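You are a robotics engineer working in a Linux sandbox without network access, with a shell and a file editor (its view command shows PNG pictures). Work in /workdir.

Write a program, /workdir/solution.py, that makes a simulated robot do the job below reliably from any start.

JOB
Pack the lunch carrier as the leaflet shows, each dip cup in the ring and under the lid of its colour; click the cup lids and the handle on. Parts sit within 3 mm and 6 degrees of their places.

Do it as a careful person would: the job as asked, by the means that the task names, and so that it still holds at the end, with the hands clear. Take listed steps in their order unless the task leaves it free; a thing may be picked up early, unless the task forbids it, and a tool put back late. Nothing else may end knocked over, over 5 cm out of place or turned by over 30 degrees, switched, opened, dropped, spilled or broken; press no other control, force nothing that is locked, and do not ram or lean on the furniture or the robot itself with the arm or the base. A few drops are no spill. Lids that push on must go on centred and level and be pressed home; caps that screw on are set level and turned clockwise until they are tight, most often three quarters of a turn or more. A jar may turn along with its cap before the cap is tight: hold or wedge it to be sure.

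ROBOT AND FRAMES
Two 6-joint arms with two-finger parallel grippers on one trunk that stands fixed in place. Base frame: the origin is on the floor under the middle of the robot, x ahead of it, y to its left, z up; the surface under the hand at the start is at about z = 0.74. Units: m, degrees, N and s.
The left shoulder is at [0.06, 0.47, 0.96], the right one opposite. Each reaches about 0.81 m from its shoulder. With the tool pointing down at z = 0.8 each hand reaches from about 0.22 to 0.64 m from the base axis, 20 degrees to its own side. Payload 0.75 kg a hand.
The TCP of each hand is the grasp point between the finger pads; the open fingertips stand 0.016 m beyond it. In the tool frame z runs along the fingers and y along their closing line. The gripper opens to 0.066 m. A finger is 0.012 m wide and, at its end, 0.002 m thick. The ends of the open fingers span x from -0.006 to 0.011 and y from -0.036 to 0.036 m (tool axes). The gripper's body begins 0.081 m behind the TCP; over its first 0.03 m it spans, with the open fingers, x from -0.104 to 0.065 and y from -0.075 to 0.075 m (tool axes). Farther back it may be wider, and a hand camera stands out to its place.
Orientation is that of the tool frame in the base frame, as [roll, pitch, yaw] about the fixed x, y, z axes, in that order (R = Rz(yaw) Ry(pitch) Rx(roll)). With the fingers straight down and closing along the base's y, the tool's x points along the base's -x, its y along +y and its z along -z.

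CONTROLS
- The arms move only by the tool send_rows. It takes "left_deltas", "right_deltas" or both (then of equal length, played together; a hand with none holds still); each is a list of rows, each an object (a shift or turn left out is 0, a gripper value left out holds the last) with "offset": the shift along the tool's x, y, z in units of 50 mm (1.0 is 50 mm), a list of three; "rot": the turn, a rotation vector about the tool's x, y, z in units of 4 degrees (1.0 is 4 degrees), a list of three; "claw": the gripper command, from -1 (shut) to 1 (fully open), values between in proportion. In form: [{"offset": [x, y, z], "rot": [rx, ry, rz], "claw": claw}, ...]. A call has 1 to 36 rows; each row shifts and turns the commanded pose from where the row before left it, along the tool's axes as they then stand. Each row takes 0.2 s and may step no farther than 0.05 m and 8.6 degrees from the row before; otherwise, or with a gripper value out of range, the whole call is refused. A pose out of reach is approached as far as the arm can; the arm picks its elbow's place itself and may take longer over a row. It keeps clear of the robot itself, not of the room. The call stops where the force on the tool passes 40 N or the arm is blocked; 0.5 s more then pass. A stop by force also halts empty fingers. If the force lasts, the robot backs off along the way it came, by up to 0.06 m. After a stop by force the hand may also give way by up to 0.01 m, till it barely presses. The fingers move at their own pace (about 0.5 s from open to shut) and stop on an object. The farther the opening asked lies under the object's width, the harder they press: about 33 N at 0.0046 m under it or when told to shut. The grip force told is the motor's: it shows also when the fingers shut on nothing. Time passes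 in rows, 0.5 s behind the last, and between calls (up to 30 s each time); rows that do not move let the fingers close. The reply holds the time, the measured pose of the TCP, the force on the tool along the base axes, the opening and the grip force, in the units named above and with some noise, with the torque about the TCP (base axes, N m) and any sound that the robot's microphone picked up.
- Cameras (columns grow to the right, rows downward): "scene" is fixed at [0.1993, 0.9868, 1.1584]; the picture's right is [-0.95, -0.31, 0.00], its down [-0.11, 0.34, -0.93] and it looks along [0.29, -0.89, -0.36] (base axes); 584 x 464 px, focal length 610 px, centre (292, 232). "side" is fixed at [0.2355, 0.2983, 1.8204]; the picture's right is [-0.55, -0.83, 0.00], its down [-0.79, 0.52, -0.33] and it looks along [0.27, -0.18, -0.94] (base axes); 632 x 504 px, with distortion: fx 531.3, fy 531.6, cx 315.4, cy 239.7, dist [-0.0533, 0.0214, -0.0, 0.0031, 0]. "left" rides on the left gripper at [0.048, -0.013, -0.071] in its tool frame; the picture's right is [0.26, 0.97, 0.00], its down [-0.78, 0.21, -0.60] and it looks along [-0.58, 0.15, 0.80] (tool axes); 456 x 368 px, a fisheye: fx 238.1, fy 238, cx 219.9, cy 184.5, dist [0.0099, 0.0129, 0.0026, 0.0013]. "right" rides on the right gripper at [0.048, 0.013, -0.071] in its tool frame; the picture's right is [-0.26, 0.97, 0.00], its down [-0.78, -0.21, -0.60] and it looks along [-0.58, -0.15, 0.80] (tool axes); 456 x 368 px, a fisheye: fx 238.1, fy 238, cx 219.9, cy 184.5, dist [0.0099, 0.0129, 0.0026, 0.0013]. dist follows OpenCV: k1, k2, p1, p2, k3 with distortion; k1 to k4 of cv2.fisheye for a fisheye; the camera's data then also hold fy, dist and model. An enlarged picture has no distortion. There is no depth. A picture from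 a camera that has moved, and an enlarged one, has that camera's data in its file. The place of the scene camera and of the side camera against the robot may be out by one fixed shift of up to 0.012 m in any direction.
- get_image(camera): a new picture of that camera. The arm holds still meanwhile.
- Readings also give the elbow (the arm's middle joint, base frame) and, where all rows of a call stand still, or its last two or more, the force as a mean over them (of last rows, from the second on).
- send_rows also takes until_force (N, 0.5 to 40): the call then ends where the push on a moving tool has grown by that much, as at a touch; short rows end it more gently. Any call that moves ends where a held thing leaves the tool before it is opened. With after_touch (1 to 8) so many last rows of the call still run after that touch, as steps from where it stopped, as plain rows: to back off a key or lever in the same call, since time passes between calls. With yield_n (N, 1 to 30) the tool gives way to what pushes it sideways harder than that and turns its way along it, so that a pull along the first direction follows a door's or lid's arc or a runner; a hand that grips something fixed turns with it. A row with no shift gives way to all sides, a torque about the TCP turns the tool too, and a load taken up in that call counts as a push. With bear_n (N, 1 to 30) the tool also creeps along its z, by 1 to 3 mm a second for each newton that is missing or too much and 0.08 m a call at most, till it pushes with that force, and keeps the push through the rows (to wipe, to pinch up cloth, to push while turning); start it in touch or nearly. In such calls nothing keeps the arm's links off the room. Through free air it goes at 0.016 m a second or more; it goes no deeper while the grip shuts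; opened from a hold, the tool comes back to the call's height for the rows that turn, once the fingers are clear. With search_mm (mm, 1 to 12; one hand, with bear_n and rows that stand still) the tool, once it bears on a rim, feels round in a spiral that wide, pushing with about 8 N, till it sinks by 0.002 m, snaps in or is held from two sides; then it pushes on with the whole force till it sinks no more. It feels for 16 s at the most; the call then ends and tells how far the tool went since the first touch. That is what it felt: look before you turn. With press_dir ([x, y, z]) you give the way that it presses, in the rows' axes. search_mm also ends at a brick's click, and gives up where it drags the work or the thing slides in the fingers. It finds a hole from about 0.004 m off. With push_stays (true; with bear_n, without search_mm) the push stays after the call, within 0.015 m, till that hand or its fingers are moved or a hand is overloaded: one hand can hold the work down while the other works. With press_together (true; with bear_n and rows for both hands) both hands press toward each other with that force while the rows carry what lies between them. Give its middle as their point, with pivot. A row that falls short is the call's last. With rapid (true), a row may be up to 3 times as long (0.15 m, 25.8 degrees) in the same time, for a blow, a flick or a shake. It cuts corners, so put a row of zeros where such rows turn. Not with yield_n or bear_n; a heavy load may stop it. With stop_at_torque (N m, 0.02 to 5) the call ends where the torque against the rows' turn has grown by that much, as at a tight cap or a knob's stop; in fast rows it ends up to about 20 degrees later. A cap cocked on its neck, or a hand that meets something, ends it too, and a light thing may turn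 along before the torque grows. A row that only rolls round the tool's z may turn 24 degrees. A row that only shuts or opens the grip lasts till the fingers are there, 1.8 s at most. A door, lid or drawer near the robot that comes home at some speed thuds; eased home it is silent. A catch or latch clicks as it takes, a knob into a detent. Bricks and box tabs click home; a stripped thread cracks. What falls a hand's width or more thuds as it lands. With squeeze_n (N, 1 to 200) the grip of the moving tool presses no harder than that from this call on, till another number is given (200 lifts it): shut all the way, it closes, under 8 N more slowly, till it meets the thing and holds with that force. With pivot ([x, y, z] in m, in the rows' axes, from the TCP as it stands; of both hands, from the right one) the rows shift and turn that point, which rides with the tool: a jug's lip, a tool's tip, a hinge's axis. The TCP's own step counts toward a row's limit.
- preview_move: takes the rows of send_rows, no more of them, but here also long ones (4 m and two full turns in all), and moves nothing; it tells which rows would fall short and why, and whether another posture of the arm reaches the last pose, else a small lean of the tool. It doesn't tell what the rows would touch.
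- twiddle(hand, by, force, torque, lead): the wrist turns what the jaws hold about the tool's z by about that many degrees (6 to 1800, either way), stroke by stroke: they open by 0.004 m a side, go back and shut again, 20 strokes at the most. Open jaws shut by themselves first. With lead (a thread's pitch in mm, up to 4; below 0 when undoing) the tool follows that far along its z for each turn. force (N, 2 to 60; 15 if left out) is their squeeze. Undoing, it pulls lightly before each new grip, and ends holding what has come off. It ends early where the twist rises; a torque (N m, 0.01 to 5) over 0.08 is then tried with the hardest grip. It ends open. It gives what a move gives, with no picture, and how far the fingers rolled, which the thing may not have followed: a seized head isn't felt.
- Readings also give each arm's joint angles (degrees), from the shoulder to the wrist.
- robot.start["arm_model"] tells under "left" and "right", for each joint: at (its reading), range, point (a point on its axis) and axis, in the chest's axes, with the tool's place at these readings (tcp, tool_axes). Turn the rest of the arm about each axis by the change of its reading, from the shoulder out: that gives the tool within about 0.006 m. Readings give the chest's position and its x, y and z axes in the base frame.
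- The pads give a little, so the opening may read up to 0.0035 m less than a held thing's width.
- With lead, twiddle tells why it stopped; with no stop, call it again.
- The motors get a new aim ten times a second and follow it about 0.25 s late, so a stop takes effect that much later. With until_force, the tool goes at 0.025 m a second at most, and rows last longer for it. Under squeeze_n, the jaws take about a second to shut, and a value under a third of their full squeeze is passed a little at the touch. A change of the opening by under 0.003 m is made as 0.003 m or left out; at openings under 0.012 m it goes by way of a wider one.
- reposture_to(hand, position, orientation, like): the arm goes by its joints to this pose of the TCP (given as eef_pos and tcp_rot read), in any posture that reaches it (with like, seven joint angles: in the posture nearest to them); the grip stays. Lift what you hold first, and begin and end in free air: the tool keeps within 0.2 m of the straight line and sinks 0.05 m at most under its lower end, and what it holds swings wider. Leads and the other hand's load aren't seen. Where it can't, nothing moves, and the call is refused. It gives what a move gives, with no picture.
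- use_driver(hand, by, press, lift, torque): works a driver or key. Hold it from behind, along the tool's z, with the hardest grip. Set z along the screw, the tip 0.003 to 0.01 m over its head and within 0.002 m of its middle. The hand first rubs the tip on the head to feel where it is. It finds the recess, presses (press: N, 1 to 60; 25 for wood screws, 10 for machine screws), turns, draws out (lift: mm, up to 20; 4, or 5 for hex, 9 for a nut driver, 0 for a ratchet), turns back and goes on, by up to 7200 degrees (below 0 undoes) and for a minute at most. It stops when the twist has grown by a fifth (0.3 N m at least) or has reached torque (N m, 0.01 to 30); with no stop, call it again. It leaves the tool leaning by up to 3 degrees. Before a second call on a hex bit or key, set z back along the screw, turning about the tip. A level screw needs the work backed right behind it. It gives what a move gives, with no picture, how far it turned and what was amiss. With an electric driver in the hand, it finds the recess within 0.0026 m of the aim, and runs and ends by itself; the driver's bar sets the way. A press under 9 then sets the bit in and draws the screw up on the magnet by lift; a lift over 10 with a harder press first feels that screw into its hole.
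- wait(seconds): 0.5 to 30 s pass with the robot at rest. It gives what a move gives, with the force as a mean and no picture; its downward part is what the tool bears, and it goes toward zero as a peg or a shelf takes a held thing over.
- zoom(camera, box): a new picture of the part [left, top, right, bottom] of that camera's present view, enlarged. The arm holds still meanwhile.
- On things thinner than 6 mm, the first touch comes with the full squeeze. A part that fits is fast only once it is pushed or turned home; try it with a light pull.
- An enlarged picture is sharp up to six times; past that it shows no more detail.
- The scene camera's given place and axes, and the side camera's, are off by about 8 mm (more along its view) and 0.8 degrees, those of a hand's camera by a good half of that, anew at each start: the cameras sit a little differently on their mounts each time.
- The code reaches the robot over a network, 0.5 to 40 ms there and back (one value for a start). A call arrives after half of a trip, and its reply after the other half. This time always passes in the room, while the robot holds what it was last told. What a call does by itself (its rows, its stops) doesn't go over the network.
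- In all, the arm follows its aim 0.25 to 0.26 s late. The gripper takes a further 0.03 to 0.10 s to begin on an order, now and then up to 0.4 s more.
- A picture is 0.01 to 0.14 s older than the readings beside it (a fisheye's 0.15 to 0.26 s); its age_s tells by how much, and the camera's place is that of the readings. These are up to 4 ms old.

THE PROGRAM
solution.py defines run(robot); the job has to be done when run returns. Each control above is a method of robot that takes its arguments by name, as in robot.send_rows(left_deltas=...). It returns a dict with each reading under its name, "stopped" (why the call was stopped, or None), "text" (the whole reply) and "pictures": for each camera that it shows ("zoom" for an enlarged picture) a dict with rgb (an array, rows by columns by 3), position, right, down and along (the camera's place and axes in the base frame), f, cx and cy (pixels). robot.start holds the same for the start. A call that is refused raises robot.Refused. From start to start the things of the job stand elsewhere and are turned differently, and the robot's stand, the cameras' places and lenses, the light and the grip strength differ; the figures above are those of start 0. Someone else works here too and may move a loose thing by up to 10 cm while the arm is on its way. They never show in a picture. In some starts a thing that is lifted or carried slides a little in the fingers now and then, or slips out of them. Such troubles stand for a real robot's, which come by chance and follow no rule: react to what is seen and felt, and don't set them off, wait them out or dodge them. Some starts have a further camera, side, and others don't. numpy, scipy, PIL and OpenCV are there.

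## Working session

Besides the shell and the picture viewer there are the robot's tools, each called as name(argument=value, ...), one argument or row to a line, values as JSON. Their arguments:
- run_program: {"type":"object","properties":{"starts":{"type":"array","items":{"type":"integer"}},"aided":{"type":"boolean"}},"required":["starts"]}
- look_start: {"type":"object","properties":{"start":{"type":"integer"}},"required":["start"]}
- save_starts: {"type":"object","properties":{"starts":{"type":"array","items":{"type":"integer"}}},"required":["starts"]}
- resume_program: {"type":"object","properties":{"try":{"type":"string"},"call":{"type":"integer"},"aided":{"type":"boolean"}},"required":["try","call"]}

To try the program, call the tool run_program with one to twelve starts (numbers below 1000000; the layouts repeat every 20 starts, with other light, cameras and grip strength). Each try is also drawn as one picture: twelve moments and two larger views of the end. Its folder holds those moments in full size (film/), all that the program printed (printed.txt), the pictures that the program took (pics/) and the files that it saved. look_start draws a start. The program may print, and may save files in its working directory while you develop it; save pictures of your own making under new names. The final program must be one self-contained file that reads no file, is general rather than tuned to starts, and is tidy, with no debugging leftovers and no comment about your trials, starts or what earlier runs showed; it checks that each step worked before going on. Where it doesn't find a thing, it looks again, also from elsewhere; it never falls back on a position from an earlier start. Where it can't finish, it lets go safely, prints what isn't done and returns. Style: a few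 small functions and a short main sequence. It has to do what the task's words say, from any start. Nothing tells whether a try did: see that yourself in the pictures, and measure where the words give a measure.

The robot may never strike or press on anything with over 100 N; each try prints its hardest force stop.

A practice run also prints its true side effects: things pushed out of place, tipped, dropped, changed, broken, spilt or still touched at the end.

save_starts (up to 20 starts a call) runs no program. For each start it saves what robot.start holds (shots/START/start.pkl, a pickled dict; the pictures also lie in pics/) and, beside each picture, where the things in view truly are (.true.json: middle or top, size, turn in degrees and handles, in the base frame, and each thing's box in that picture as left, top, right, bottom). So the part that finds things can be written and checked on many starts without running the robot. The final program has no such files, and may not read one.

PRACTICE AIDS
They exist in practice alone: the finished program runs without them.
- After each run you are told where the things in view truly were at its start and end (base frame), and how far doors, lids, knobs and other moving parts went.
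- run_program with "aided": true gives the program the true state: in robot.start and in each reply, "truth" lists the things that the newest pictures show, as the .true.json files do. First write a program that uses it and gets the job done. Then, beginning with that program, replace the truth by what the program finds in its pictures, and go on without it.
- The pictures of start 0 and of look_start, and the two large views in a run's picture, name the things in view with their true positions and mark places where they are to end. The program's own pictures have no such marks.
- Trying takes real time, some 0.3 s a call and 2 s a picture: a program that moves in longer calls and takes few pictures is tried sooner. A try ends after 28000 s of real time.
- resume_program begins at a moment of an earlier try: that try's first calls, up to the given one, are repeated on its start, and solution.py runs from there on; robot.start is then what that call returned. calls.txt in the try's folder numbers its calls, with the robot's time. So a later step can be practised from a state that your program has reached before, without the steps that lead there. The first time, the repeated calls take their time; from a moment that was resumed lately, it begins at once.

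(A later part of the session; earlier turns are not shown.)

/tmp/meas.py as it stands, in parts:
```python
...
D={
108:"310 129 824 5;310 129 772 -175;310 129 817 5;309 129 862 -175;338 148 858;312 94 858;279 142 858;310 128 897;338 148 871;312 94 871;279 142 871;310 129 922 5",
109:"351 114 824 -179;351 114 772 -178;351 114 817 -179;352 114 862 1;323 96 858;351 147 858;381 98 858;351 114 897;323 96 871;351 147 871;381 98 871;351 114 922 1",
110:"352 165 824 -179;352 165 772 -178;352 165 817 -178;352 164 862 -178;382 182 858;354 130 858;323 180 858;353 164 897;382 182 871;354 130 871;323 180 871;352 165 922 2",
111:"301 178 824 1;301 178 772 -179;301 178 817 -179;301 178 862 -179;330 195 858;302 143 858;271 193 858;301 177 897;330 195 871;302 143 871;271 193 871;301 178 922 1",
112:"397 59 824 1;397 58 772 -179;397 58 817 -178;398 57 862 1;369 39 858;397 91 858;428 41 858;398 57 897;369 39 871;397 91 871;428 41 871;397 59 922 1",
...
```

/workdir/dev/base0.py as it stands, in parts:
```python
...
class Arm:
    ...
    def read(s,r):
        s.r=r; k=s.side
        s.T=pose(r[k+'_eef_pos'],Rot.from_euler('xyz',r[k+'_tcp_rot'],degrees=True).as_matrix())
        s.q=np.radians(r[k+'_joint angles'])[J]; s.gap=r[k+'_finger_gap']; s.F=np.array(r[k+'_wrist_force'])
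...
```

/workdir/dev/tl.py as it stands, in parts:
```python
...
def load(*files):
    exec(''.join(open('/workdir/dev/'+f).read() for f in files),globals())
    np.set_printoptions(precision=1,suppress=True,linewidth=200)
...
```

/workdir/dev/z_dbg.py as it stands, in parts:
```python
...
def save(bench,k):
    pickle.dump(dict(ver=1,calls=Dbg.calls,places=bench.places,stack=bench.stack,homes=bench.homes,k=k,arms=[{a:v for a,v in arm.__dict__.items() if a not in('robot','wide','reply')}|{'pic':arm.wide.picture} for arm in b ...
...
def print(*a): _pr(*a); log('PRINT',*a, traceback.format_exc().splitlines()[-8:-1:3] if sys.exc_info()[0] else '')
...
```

```bash
cd /workdir; cat > /tmp/rings.py <<'E'
import glob,json,numpy as np
from PIL import Image,ImageDraw
exec(open('/tmp/meas.py').read().split('for s,t')[0])
for s in (108,109):
    P=[np.array(p.split(),float)/1000 for p in D[s].split(';')]
    fs=sorted(glob.glob(f'runs/054_start{s}/pics/*zoom.json'))
    for f in fs[len(fs)*2//5:]:
        j=json.load(open(f)); p,a=np.array(j['position']),np.array(j['along'])
        v=P[3][:3]-p
        print(f[-13:-10],'%.2f %2.0f %.2f %4.0f'%(np.linalg.norm(v),np.degrees(np.arccos(v@a/np.linalg.norm(v))),a[2],j['f']),end=' | ')
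    print()
E
python /tmp/rings.py
```

```text
314 0.31 11 -0.80  490 | 316 0.31 11 -0.80  559 | 318 0.31 11 -0.80  606 | 320 0.31 11 -0.80  639 | 324 0.31 11 -0.80  698 | 327 0.31 11 -0.80  723 | 332 0.24 21 -0.77  419 | 333 0.24 21 -0.77  624 | 337 0.29 95 -0.62  651 | 340 0.29 97 -0.62 1012 | 351 0.15 34 -0.67  524 | 352 0.15 34 -0.67  733 | 354 0.11 29 -0.66  656 | 355 0.11 29 -0.66  867 | 357 0.09 26 -0.66  656 | 361 0.08 24 -0.66  712 | 364 0.13 28 -0.66 1064 | 369 0.20 93 -0.66  653 | 372 0.19 96 -0.66 1035 | 383 0.14 39 -0.63  533 | 384 0.14 39 -0.63  780 | 386 0.10 36 -0.62  660 | 387 0.10 36 -0.62  893 | 389 0.09 34 -0.62  656 | 392 0.09 35 -0.62  656 | 395 0.08 32 -0.62  690 | 398 0.12 34 -0.63 1008 | 403 0.20 99 -0.63  645 | 407 0.20 103 -0.62  994 | 419 0.15 37 -0.69  578 | 420 0.15 37 -0.68  737 | 422 0.10 33 -0.67  736 | 423 0.10 33 -0.67  882 | 425 0.09 30 -0.67  732 | 429 0.08 28 -0.67  702 | 432 0.13 31 -0.67 1060 | 437 0.28 44 -0.79  678 | 440 0.28 49 -0.79 1085 | 455 0.16 30 -0.81  500 | 456 0.16 30 -0.81  827 | 458 0.14 30 -0.81  636 | 459 0.14 30 -0.81 1206 | 461 0.10 27 -0.81  636 | 464 0.09 27 -0.81  627 | 467 0.14 30 -0.81  918 | 480 0.33 145 -0.48  649 | 483 0.33 149 -0.48 1063 | 495 0.14 46 -0.45  525 | 496 0.14 46 -0.45  681 | 498 0.12 44 -0.44  679 | 499 0.12 44 -0.44  930 | 501 0.08 36 -0.43  679 | 504 0.08 36 -0.44  680 | 508 0.08 34 -0.43  687 | 511 0.08 33 -0.44  671 | 516 0.12 32 -0.45 1002 | 527 0.23 111 -0.81  653 | 530 0.23 116 -0.81 1016 | 545 0.16 32 -0.82  534 | 546 0.16 32 -0.82  839 | 548 0.14 30 -0.82  671 | 549 0.14 30 -0.82 1213 | 551 0.11 29 -0.83  671 | 555 0.10 29 -0.82  671 | 558 0.15 31 -0.82 1001 | 571 0.12 153 -0.12  415 | 574 0.18 155 -0.10  327 | 593 0.29 46 -0.78  784 | 597 0.11 147 -0.12  427 | 600 0.17 155 -0.11  328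 | 617 0.29 12 -0.80  434 | 618 0.29 12 -0.80  489 | 619 0.29 12 -0.80  545 | 621 0.29 12 -0.80  658 | 623 0.29 12 -0.80  711 | 626 0.29 12 -0.80  709 | 628 0.29 12 -0.80  745 | 631 0.29 12 -0.80  703 | 634 0.29 12 -0.80  749 | 637 0.29 12 -0.79  749 | 647 0.19 165 -0.22  151 | 652 0.17 171 -0.21  242 | 659 0.34 56 -0.81 1234 | 660 0.34 56 -0.81  808 | 665 0.14 132 -0.12  404 | 668 0.17 147 -0.12  331 | 687 0.28 11 -0.80  442 | 688 0.28 11 -0.80  514 | 689 0.28 11 -0.80  562 | 691 0.28 11 -0.80  637 | 693 0.28 11 -0.80  698 | 696 0.28 12 -0.80  697 | 698 0.28 12 -0.80  729 | 701 0.28 12 -0.80  760 | 710 0.50 61 -0.55  455 | 713 0.44 69 -0.54  398 | 727 0.30 10 -0.77  322 | 728 0.30 10 -0.77  506 | 729 0.30 10 -0.77  387 | 731 0.30 10 -0.77  473 | 733 0.30 10 -0.77  488 | 736 0.30 10 -0.77  479 | 738 0.30 10 -0.77  517 | 741 0.29 10 -0.77  528 | 745 0.29 10 -0.77  549 | 752 0.30 27 -0.76  518 | 
321 0.32 11 -0.80  563 | 323 0.32 11 -0.80  602 | 325 0.32 11 -0.80  628 | 327 0.32 10 -0.80  705 | 331 0.32 11 -0.80  790 | 334 0.32 11 -0.80  812 | 340 0.14 83 -0.51  389 | 343 0.10 129 -0.52  272 | 358 0.29  9 -0.67  359 | 359 0.29  9 -0.67  532 | 360 0.29  9 -0.67  424 | 362 0.29  9 -0.67  504 | 365 0.29  9 -0.67  533 | 368 0.29  9 -0.68  536 | 370 0.29 10 -0.68  557 | 373 0.29 10 -0.68  606 | 376 0.29 10 -0.68  628 | 383 0.23 19 -0.81  416 | 384 0.23 19 -0.81  627 | 388 0.28 103 -0.68  654 | 391 0.28 104 -0.68 1145 | 404 0.14 37 -0.66  679 | 405 0.14 37 -0.66  837 | 407 0.10 32 -0.63  864 | 408 0.10 32 -0.63 1010 | 410 0.08 28 -0.63  869 | 413 0.08 26 -0.62  840 | 416 0.13 30 -0.63 1213 | 422 0.24 60 -0.68  653 | 425 0.25 61 -0.68 1134 | 437 0.14 40 -0.64  614 | 438 0.14 40 -0.64  826 | 440 0.10 36 -0.61  766 | 441 0.10 36 -0.61  982 | 443 0.09 32 -0.61  771 | 447 0.08 30 -0.61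  836 | 450 0.12 32 -0.61 1103 | 455 0.30 91 -0.68  646 | 458 0.30 91 -0.68 1131 | 468 0.15 37 -0.67  607 | 469 0.15 37 -0.67  816 | 472 0.10 32 -0.67  752 | 473 0.10 32 -0.67  978 | 475 0.09 29 -0.67  752 | 478 0.08 27 -0.67  823 | 481 0.12 29 -0.67 1186 | 486 0.21 115 -0.80  667 | 489 0.20 118 -0.79 1134 | 505 0.16 31 -0.81  617 | 506 0.16 31 -0.81  935 | 508 0.14 31 -0.81  773 | 509 0.14 31 -0.81 1333 | 511 0.10 29 -0.81  773 | 514 0.09 29 -0.81  773 | 517 0.14 32 -0.81 1084 | 529 0.49 54 -0.81  695 | 532 0.50 55 -0.81 1205 | 542 0.16 34 -0.78  615 | 543 0.16 34 -0.78  917 | 545 0.14 32 -0.79  767 | 546 0.14 32 -0.79 1247 | 548 0.10 31 -0.79  767 | 552 0.09 30 -0.79  767 | 555 0.14 32 -0.78 1057 | 567 0.25 95 -0.67  637 | 570 0.23 96 -0.67 1159 | 580 0.30 40 -0.81 1497 | 584 0.22 71 -0.82  578 | 590 0.23 64 -0.68  651 | 593 0.24 66 -0.68 1185 | 603 0.15 37 -0.67  602 | 604 0.15 37 -0.67  772 | 606 0.13 35 -0.67  771 | 607 0.13 35 -0.67 1273 | 609 0.09 32 -0.67  771 | 612 0.08 30 -0.67  759 | 615 0.13 32 -0.67 1068 | 630 0.28 83 -0.32  394 | 633 0.27 96 -0.32  339 | 646 0.32 10 -0.82  544 | 647 0.32 10 -0.82  587 | 648 0.32 10 -0.82  660 | 650 0.32  9 -0.81  775 | 652 0.32  9 -0.81  827 | 654 0.32  9 -0.81  856 | 658 0.32  9 -0.81  848 | 661 0.32  9 -0.81  899 | 670 0.22 21 -0.81  390 | 673 0.18 21 -0.81  392 | 685 0.32  9 -0.68  558 | 686 0.32  9 -0.68  582 | 687 0.32  9 -0.68  661 | 689 0.32  9 -0.68  758 | 692 0.32  9 -0.68  815 | 694 0.32  9 -0.68  836 | 697 0.32  9 -0.68  877 | 705 0.49 62 -0.56  450 | 708 0.43 71 -0.56  391 | 721 0.28  9 -0.82  320 | 722 0.28  9 -0.82  522 | 723 0.28  9 -0.82  369 | 726 0.28  9 -0.82  465 | 728 0.28 10 -0.82  505 | 730 0.28 10 -0.82  536 | 733 0.28 10 -0.82  539 | 736 0.28 10 -0.82  546 | 739 0.28 10 -0.82  570 | 746 0.29 23 -0.81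  517 | 
```

View /tmp/ends054.png

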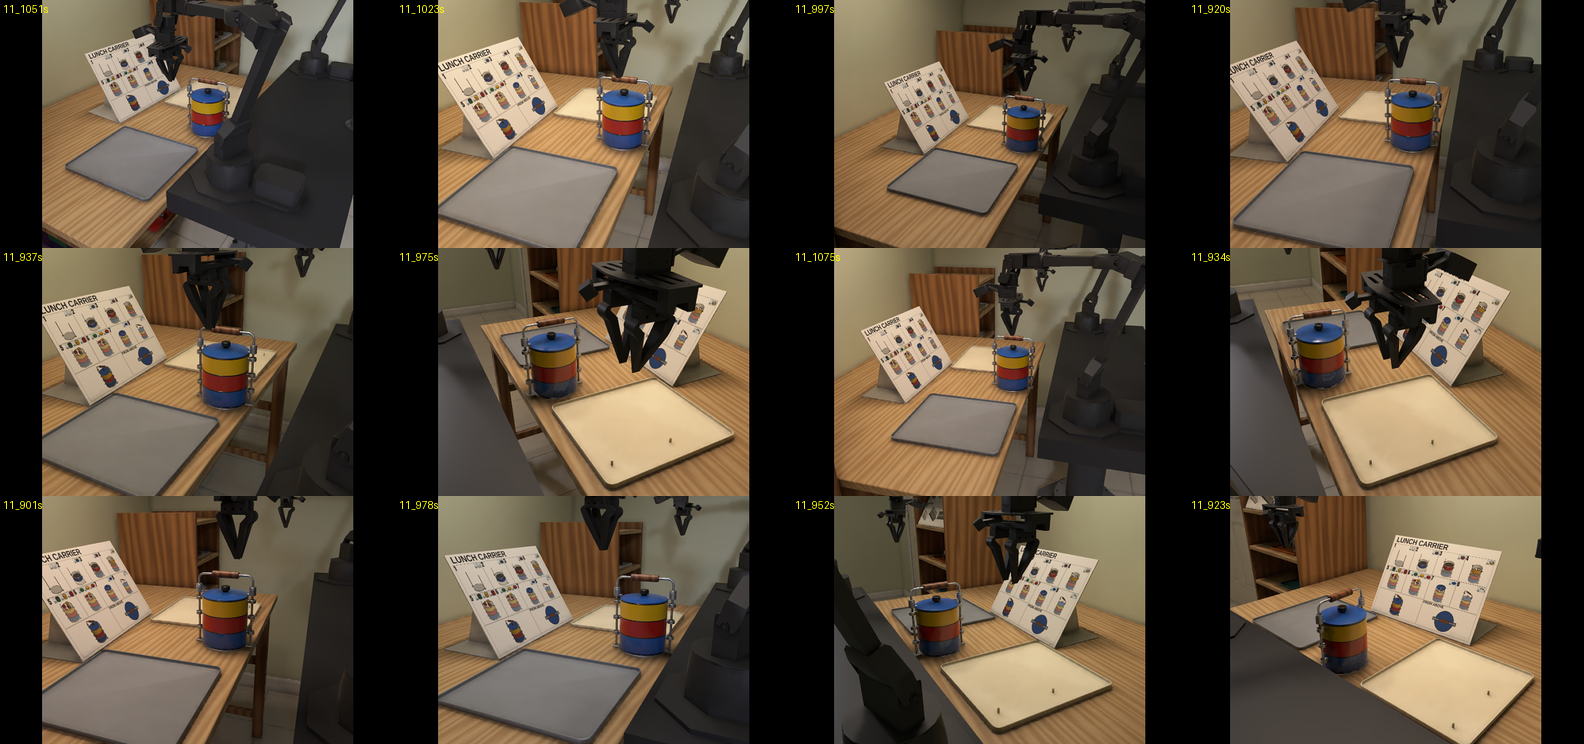

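```bash
cd /workdir; cat > /tmp/rings.py <<'E'
import glob,json,numpy as np
from PIL import Image,ImageDraw
exec(open('/tmp/meas.py').read().split('for s,t')[0])
W=Image.new('RGB',(6*260,6*215))
for n,s in enumerate(D):
    P=[np.array(p.split(),float)/1000 for p in D[s].split(';')]
    fs=sorted(glob.glob(f'runs/054_start{s}/pics/*zoom.json')); rows=[]
    for f in fs[len(fs)*2//5:]:
        j=json.load(open(f)); p,a=np.array(j['position']),np.array(j['along'])
        v=P[3][:3]-p
        rows.append((f,np.linalg.norm(v),np.degrees(np.arccos(v@a/np.linalg.norm(v)))))
    close=[k for k,r in enumerate(rows) if r[1]<0.11 and r[2]<50]
    ring=[k for k in range(close[0]) if 0.19<rows[k][1]<0.27 and rows[k][2]<35][-1]
    groups=[k for k in close if k+1 not in close]
    last=close[-1]
    while rows[last+1][1]<0.17 and rows[last+1][2]<50: last+=1
    lid=[k for k in range(last+1,len(rows)) if rows[k][2]<16 and 0.25<rows[k][1]<0.36][1]
    for c,k in enumerate((ring,groups[2]+1,lid)):
        im=Image.open(rows[k][0][:-4]+'png').convert('RGB'); im.thumbnail((258,213))
        ImageDraw.Draw(im).text((3,3),f'{s} {rows[k][0].split("/")[-1][:3]}',fill=(255,255,255))
        W.paste(im,((n%2*3+c)*260,n//2*215))
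W.save('/tmp/rings054.png')
E
python /tmp/rings.py
```

```text
(no output)
```

View /tmp/rings054.png

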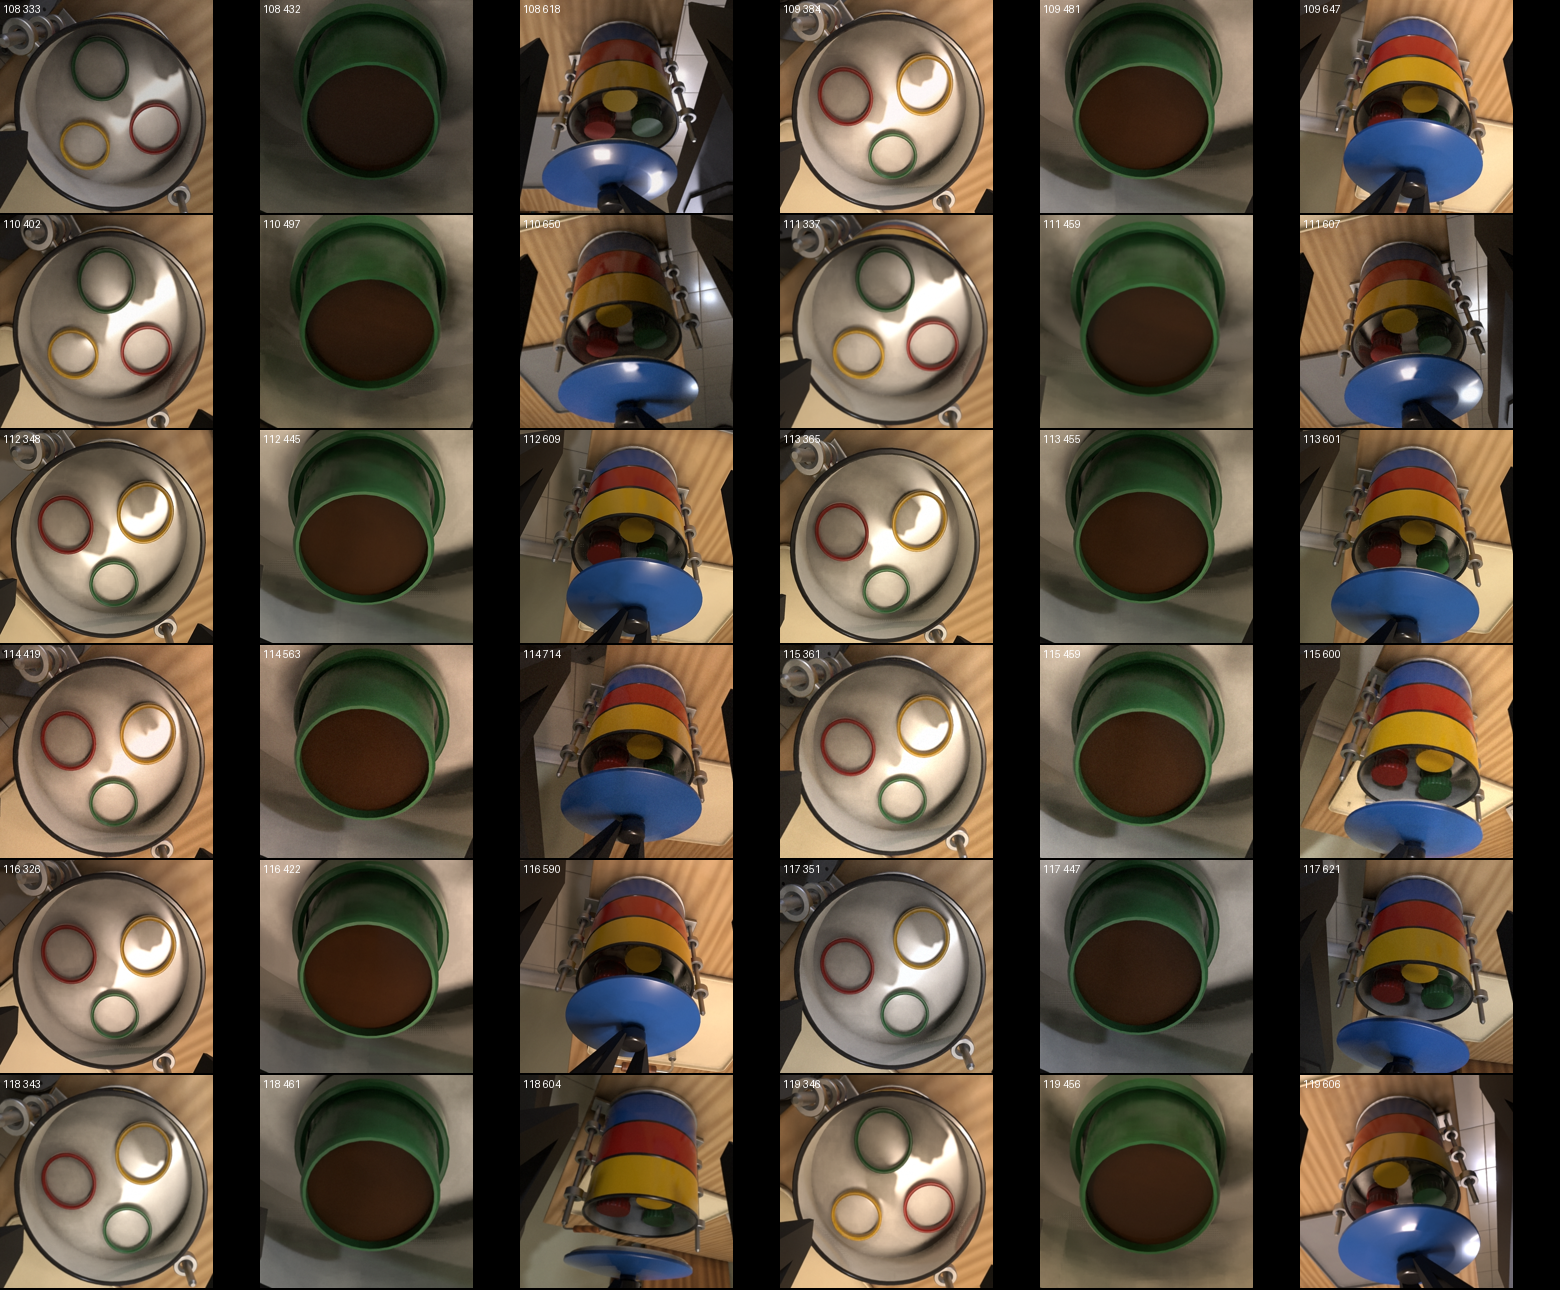

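```bash
cd /workdir; python - <<'E'
from PIL import Image,ImageDraw
def sheet(items,out,cols,w,h):
    W=Image.new('RGB',(cols*w,-(-len(items)//cols)*h))
    for n,(s,k) in enumerate(items):
        im=Image.open(f'runs/054_start{s}/pics/{k}_zoom.png').convert('RGB'); im.thumbnail((w-2,h-2))
        ImageDraw.Draw(im).text((3,3),f'{s} {k}',fill=(255,255,255)); W.paste(im,(n%cols*w,n//cols*h))
    W.save(out)
sheet([(108,k) for k in (571,574,593,597,600,619,623,626,628,631,634,637)]+[(109,k) for k in (648,650,652,654,658,661,670,673,689,692,694,697)],'/tmp/lid.png',6,260,300)
E
sed -n '575,660p' runs/054_start109/calls.txt | awk '{printf "%s:%s:%s ", $1,$2,substr($4,1,4)}'
```

```text
575:827.8:send 576:828.5:send 577:831.6:send 578:833.6:send 579:833.6:zoom 580:834.9:send 581:836.4:send 582:836.5:zoom 583:837.9:send 584:839.4:send 585:840.4:send 586:842.1:send 587:843.1:send 588:844.2:send 589:846.0:send 590:848.1:send 591:850.7:send 592:851.6:send 593:852.7:send 594:857.1:send 595:857.1:zoom 596:857.2:zoom 597:859.2:zoom 598:860.4:send 599:860.4:zoom 600:862.4:send 601:862.4:zoom 602:864.1:send 603:864.1:zoom 604:865.2:send 605:871.3:send 606:871.4:zoom 607:872.5:send 608:874.2:send 609:874.2:zoom 610:878.7:send 611:879.4:repo 612:880.2:send 613:881.9:send 614:886.2:send 615:887.0:repo 616:888.0:send 617:894.5:send 618:894.6:zoom 619:895.8:send 620:896.8:send 621:896.8:zoom 622:898.2:send 623:899.7:send 624:900.6:send 625:902.4:send 626:903.3:send 627:904.3:send 628:905.2:send 629:906.3:send 630:907.3:send 631:911.8:send 632:912.9:send 633:913.0:zoom 634:913.2:zoom 635:914.6:zoom 636:916.3:send 637:916.3:zoom 638:918.1:send 639:918.1:zoom 640:919.7:send 641:919.7:zoom 642:920.8:send 643:922.6:send 644:922.6:zoom 645:924.1:send 646:928.6:send 647:930.3:send 648:936.6:send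 649:937.3:send 650:940.1:send 651:941.8:send 652:941.8:zoom 653:943.3:send 654:944.2:send 655:944.3:zoom 656:945.7:send 657:947.2:send 658:948.1:send 659:949.9:send 660:950.8:send 
```

View /tmp/lid.png

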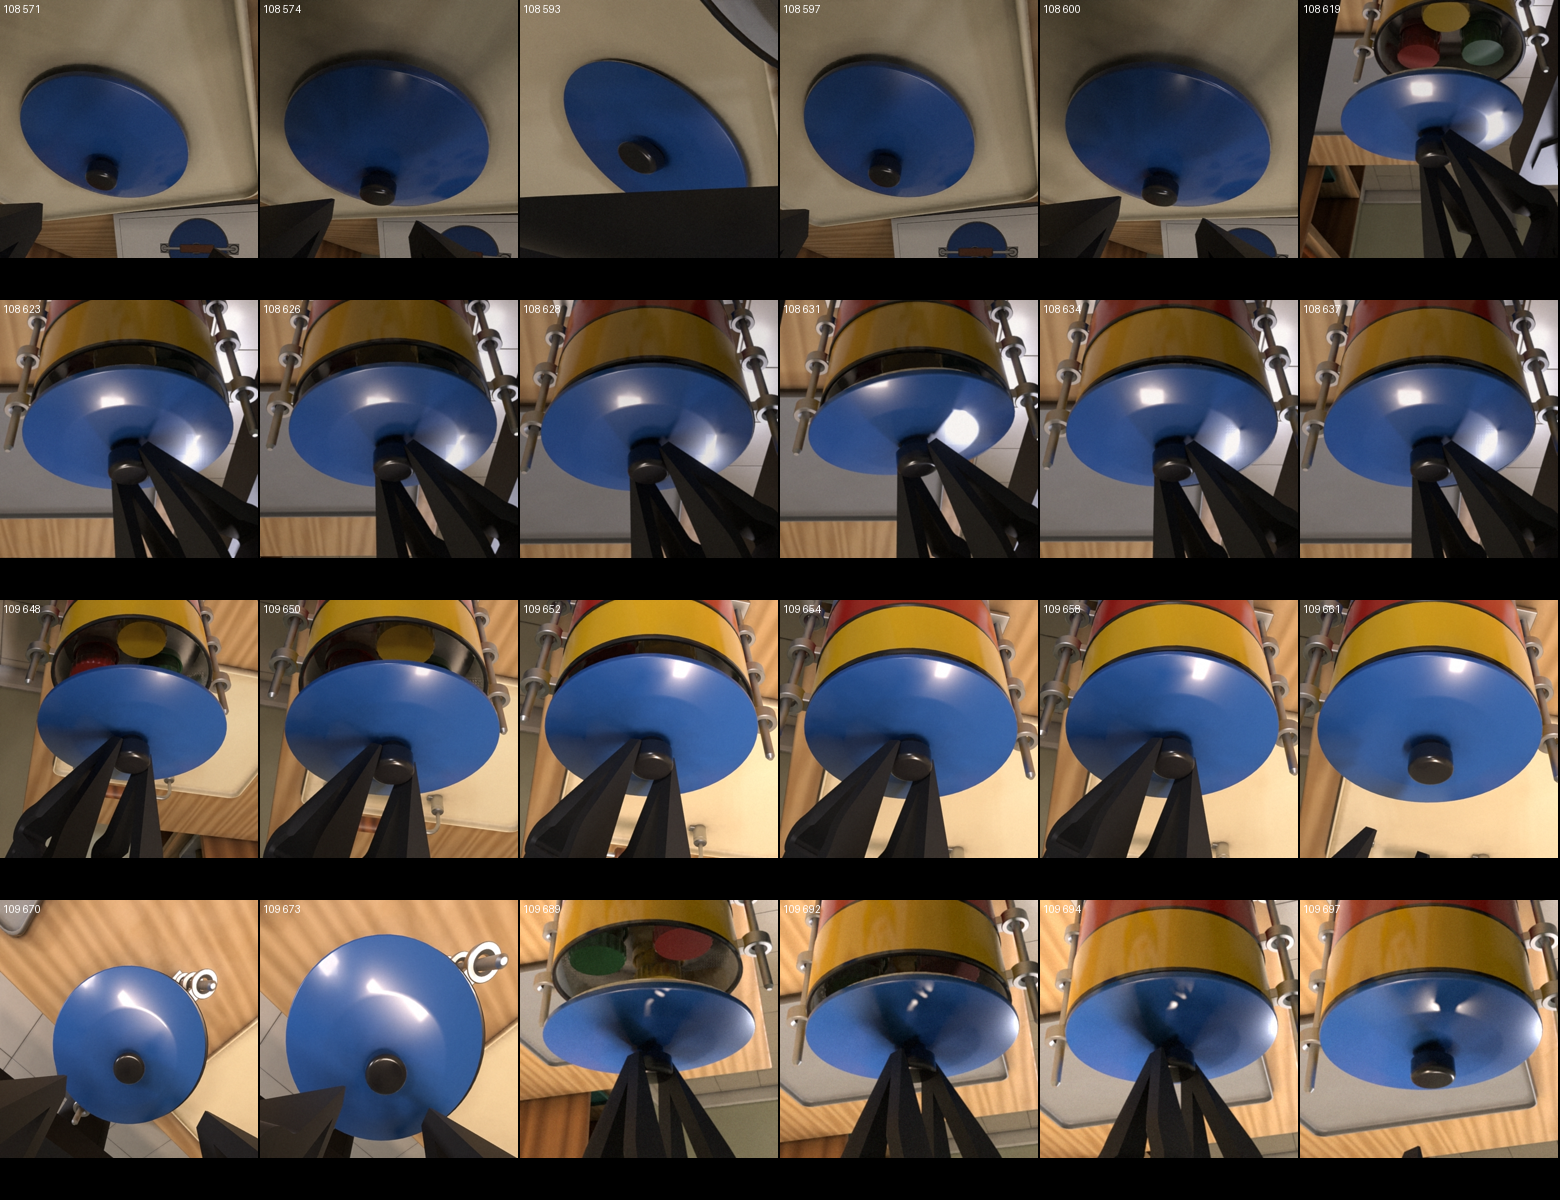

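```bash
cd /workdir; for s in 109 115 110 114; do echo $s $(grep repo runs/054_start$s/calls.txt | awk '{printf "%s(%s) ", $1,$2}'); done; cat runs/054_start109/printed.txt; cat dev/mk.sh; sed -n 1,80p dev/z_dbg.py
```

```text
109 1(0.9) 4(5.0) 526(769.4) 527(770.1) 611(879.4) 615(887.0) 700(1013.3) 705(1022.4) 706(1023.2)
115 1(0.8) 4(4.6) 634(933.4) 635(934.1)
110 1(0.9) 4(5.5) 80(122.5) 81(123.2) 157(264.4) 158(265.2) 672(996.0) 673(996.7)
114 1(0.9) 4(5.1) 228(357.6) 231(359.9) 235(366.7) 253(390.1) 256(392.9) 260(400.2) 390(595.4) 391(596.2) 732(1074.2) 733(1074.9)
Trouble: the green cap has moved.
Trouble: the lid does not sit well.
The carrier is packed.
#!/bin/bash
# mk.sh [state file|None] [last step]
cd /workdir/dev; cat a_geom.py b_shapes.py c_view.py d_arm.py e_world.py f_plan.py g_steps.py z_dbg.py $3 > ../solution.py
if [ -n "$1" ] && [ "$1" != None ]; then echo "RESUME='/workdir/runs/$1'" >> ../solution.py; python -c "import pickle;print('call',pickle.load(open('/workdir/runs/$1','rb'))['calls'])"; else echo "RESUME=None" >> ../solution.py; fi
echo "LAST=${2:-99}" >> ../solution.py; cd /tmp; python -c "import sys;sys.path.insert(0,'/workdir');import solution"


# ================= development harness
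import pickle,time,sys,traceback,os
np.set_printoptions(precision=1,suppress=True,linewidth=220)
TRUE={'left tray':'rice and adobo tray','right tray':'carrier lid tray','frame':'carrier frame','lid':'carrier lid','handle':'carrier handle','blue tin':'blue rice tin','red tin':'red adobo tin','yellow tin':'yellow dip tin',**{c+' cup':c+' dip cup' for c in COLOURS},**{c+' cap':c+' cup lid' for c in COLOURS}}
class Dbg: calls=0; t=0; n=0; fits=[]; truth={}; out=None; cur=None
def log(*a):
    if Dbg.out is None: Dbg.out=open('log.txt','w')
    _pr(f'[{Dbg.calls} {Dbg.t:.0f}s]',*a,file=Dbg.out,flush=True)
class Rob:
    def __init__(s,r): s.r=r; s.start=r.start; s.Refused=r.Refused
    def __getattr__(s,k):
        def f(**kw):
            Dbg.calls+=1; r=getattr(s.r,k)(**kw); Dbg.t=r.get('t',Dbg.t)
            for t in r.get('truth',[]): Dbg.truth[t['name']]=t
            for key in r:
                if ('sound' in key or 'heard' in key) and r[key]: log('   SOUND',key,repr(r[key]))
            if 'heard' in r['text']: log('   HEARD',r['text'][r['text'].index('heard'):][:100])
            for key in r:
                if 'reach' in key: log('   SHORT',r[key])
            if k=='reposture_to': log('   ANCHOR')
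            if r.get('stopped'): log('   STOPPED',r['stopped'])
            if Dbg.n<0: log(r['text'])
            return r
        return f
def pz(T): return f'{T[:3,3]*1e3} yaw {heading(T[:,0]):.1f} lean {lean(T)[:2]}'
def tru(name):
    t=Dbg.truth.get(TRUE.get(name))
    return f"| true {np.array(t['centre'])*1e3} yaw {t['yaw']} tilt {t['tilt']} foot {t['foot_top_z']}" if t else ''
def caller(skip=('locate','refine','fit','_fit','_locate','_refine','_move','settle','travel','f','wrapper')):
    f=sys._getframe(2); names=[]
    while f and len(names)<2:
        if f.f_code.co_name not in skip: names.append(f)
        f=f.f_back
    return names
_f=View.fit
_l=View.locate; _r=View.refine
def _locate(self,outline,poses,*a,**k): return _fit(self,outline,poses[0],_l(self,outline,poses,*a,**k))
def _refine(self,outline,T,*a,**k): return _fit(self,outline,T,_r(self,outline,T,*a,**k))
def _fit(self,outline,T,r):
    c=caller(); loc=c[0].f_locals
    name=loc.get('name') or getattr(loc.get('arm'),'load',None) or ''
    if c[0].f_code.co_name=='see_past': name='frame' if c[1].f_code.co_name=='watch' else name.replace('cup','ring').replace('cap','cup')
    Dbg.n+=1
    log(f'  fit#{Dbg.n} {c[0].f_code.co_name}<{c[1].f_code.co_name} {name} q {r[1]:.2f} {pz(r[0])} moved {(r[0][:3,3]-T[:3,3])*1e3} sd {np.sqrt(np.diag(r[2]))[:3]*1e3}',tru(name))
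    im=self.picture['rgb'].copy(); im[self.free==0]=im[self.free==0]//2+np.uint8([0,0,50])
    for k,_,px,n in self.trace(outline,r[0]):
        for p in px:
            if abs(p).max()<3000: cv2.circle(im,tuple(int(v) for v in np.round(p*16)),12,(0,255,255),-1,cv2.LINE_AA,4)
    cv2.putText(im,f'{Dbg.n} {c[0].f_code.co_name} {name} {r[1]:.2f}',(3,14),0,.5,(255,0,255),1,cv2.LINE_AA)
    cv2.imwrite(f'f{Dbg.n:04d}.jpg',im[...,::-1],[1,88])
    Dbg.fits.append(dict(n=Dbg.n,call=Dbg.calls,who=c[0].f_code.co_name,name=name,pose=self.pose,free=np.packbits(self.free),T0=T,T=r[0],q=r[1],cov=r[2],pic={k:v for k,v in self.picture.items() if k!='rgb'},jpg=cv2.imencode('.jpg',self.picture['rgb'],[1,95])[1]))
    return r
View.locate=_locate; View.refine=_refine
_m=Arm.move; Dbg.moves=[]
def _move(self,T,*a,**k):
    q0=self.joints(self.read)
    try: _m(self,T,*a,**k)
    finally:
        Dbg.moves.append(dict(arm=self.side,load=self.load,a=a,k=k,q0=q0,goal=self.joints(self.as_read(T)),cmd=self.command is not None and self.joints(self.command),q=self.joints(self.read),side=Dbg.side,call=Dbg.calls))
        c=caller(); log(f' move {self.side[0]} {c[0].f_code.co_name} to {T[:3,3]*1e3} miss {(self.pose[:3,3]-T[:3,3])*1e3} {norm(angles(inv(T)@self.pose)):.1f}deg q {self.joints(self.read)[3:].round()} F {self.force} gap {self.gap*1e3:.1f}')
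Arm.move=_move
_g=Arm.grip
def _grip(self,*a,**k): _g(self,*a,**k); log(f' grip {self.side[0]} {a} gap {self.gap*1e3:.1f} force',self.reply[self.side+'_gripper_force'])
Arm.grip=_grip
_p=plan
def plan(bench,name,goals,*a):
    t=time.process_time(); w=_p(bench,name,goals,*a); Dbg.cur=name
    log(f'plan {name} {time.process_time()-t:.1f}s',w and f'{w[0].side} start {pz(w[2])} axis {w[3][:3,2].round(2).tolist()} goal {pz(w[4])} clear {clearance(w[2]@w[3],PARTS[name].width+.016,obstacles(bench,name,*a[1:]))*1e3:.0f} {clearance(w[4]@w[3],PARTS[name].width+.007,obstacles(bench,name,*a[1:]))*1e3:.0f}'); return w
_s=Arm.send; Dbg.wr=[]
def _send(self,*a,**k):
    f=sys._getframe(1); Dbg.side=f.f_locals.get('side')
    try: _s(self,*a,**k)
    finally:
        if self.command is not None: Dbg.wr.append(dict(arm=self.side,load=self.load,cmd=self.joints(self.command),q=self.joints(self.read),F=self.force,M=np.array(self.reply[self.side+'_ft_torque']),who=f.f_code.co_name))
        if f.f_code.co_name=='press': t=f.f_locals['touch']; log('   PRESS',(self.pose[:3,3]-t[:3,3])*1e3,angles(self.pose@inv(t)),'F',self.force,tru(Dbg.cur))
Arm.send=_send
_st=descend
def descend(arm,eye,goal,height,*a,**k):
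```

```bash
cd /workdir; for s in 109 115; do tail -22 runs/054_start$s/calls.txt | awk '{printf "%s:%s:%s ", $1,$2,substr($4,1,4)}'; echo; done; for r in runs/053_start*; do echo -n "${r##*_} "; grep -h "PRESS" $r/log.txt | tail -1 | sed 's/|.*//' | cut -c1-140; done
```

```text
685:989.8:zoom 686:991.0:send 687:995.4:send 688:996.5:send 689:1000.2:send 690:1000.9:send 691:1005.1:send 692:1005.1:zoom 693:1006.6:send 694:1007.9:send 695:1008.8:send 696:1010.0:send 697:1010.7:send 698:1011.4:send 699:1012.6:send 700:1013.3:repo 701:1014.8:send 702:1015.8:send 703:1017.5:send 704:1021.7:send 705:1022.4:repo 706:1023.2:repo 
614:894.5:send 615:894.5:zoom 616:895.9:send 617:900.2:send 618:901.5:send 619:909.3:send 620:913.2:send 621:913.9:send 622:918.0:send 623:918.0:zoom 624:919.5:send 625:920.9:send 626:922.0:send 627:922.9:send 628:923.6:send 629:924.3:send 630:925.9:send 631:926.8:send 632:928.5:send 633:932.6:send 634:933.4:repo 635:934.1:repo 
start100 [606 920s]    PRESS [ 0.8  0.1 -6.1] [-1.8 -1.6  0.1] F [ 4.4 -5.2 22.4] 
start101 [618 953s]    PRESS [ 1.8 -0.1 -4.4] [-1.1 -0.7  0.2] F [ 2.7 -5.9 22.8] 
start102 [600 886s]    PRESS [-0.  -0.8 -7.4] [-1.6 -1.9  0. ] F [ 5.2 -5.9 21. ] 
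start103 [612 920s]    PRESS [ 0.7 -1.3 -6.9] [-0.2 -0.2 -0.2] F [ 4.1 -5.  20. ] 
start104 [712 1058s]    PRESS [ 1.3 -0.8 -6.3] [-1.1 -1.3 -0.1] F [ 4.7 -4.6 21.6] 
start105 [618 920s]    PRESS [ 0.8  0.  -2.2] [-2.4 -2.   0.6] F [ 5.3 -6.7 24.5] 
start106 [646 967s]    PRESS [ 0.7 -0.  -1.5] [-1.8 -0.8 -0.7] F [ 6.  -9.7 19.3] 
start107 [643 976s]    PRESS [ 0.3  0.1 -5.6] [-1.6 -1.2  0.1] F [ 5.4 -8.6 16.1] 
start96 [602 887s]    PRESS [ 1.8  0.6 -2.2] [-2.3 -2.6  0.2] F [ 8.2 -8.  21.2] 
start97 [624 951s]    PRESS [ 2.  -0.8 -4.6] [-1.1 -0.6  0.1] F [ 1.2 -1.6 23.9] 
start98 [613 938s]    PRESS [ 0.4 -0.1 -5.3] [-1.8 -1.3  0.5] F [  7.5 -13.7  11.7] 
start99 [609 924s]    PRESS [ 0.5  1.2 -5.4] [-0.2 -0.3 -0.1] F [ 1.  -0.9 21.4] 
```

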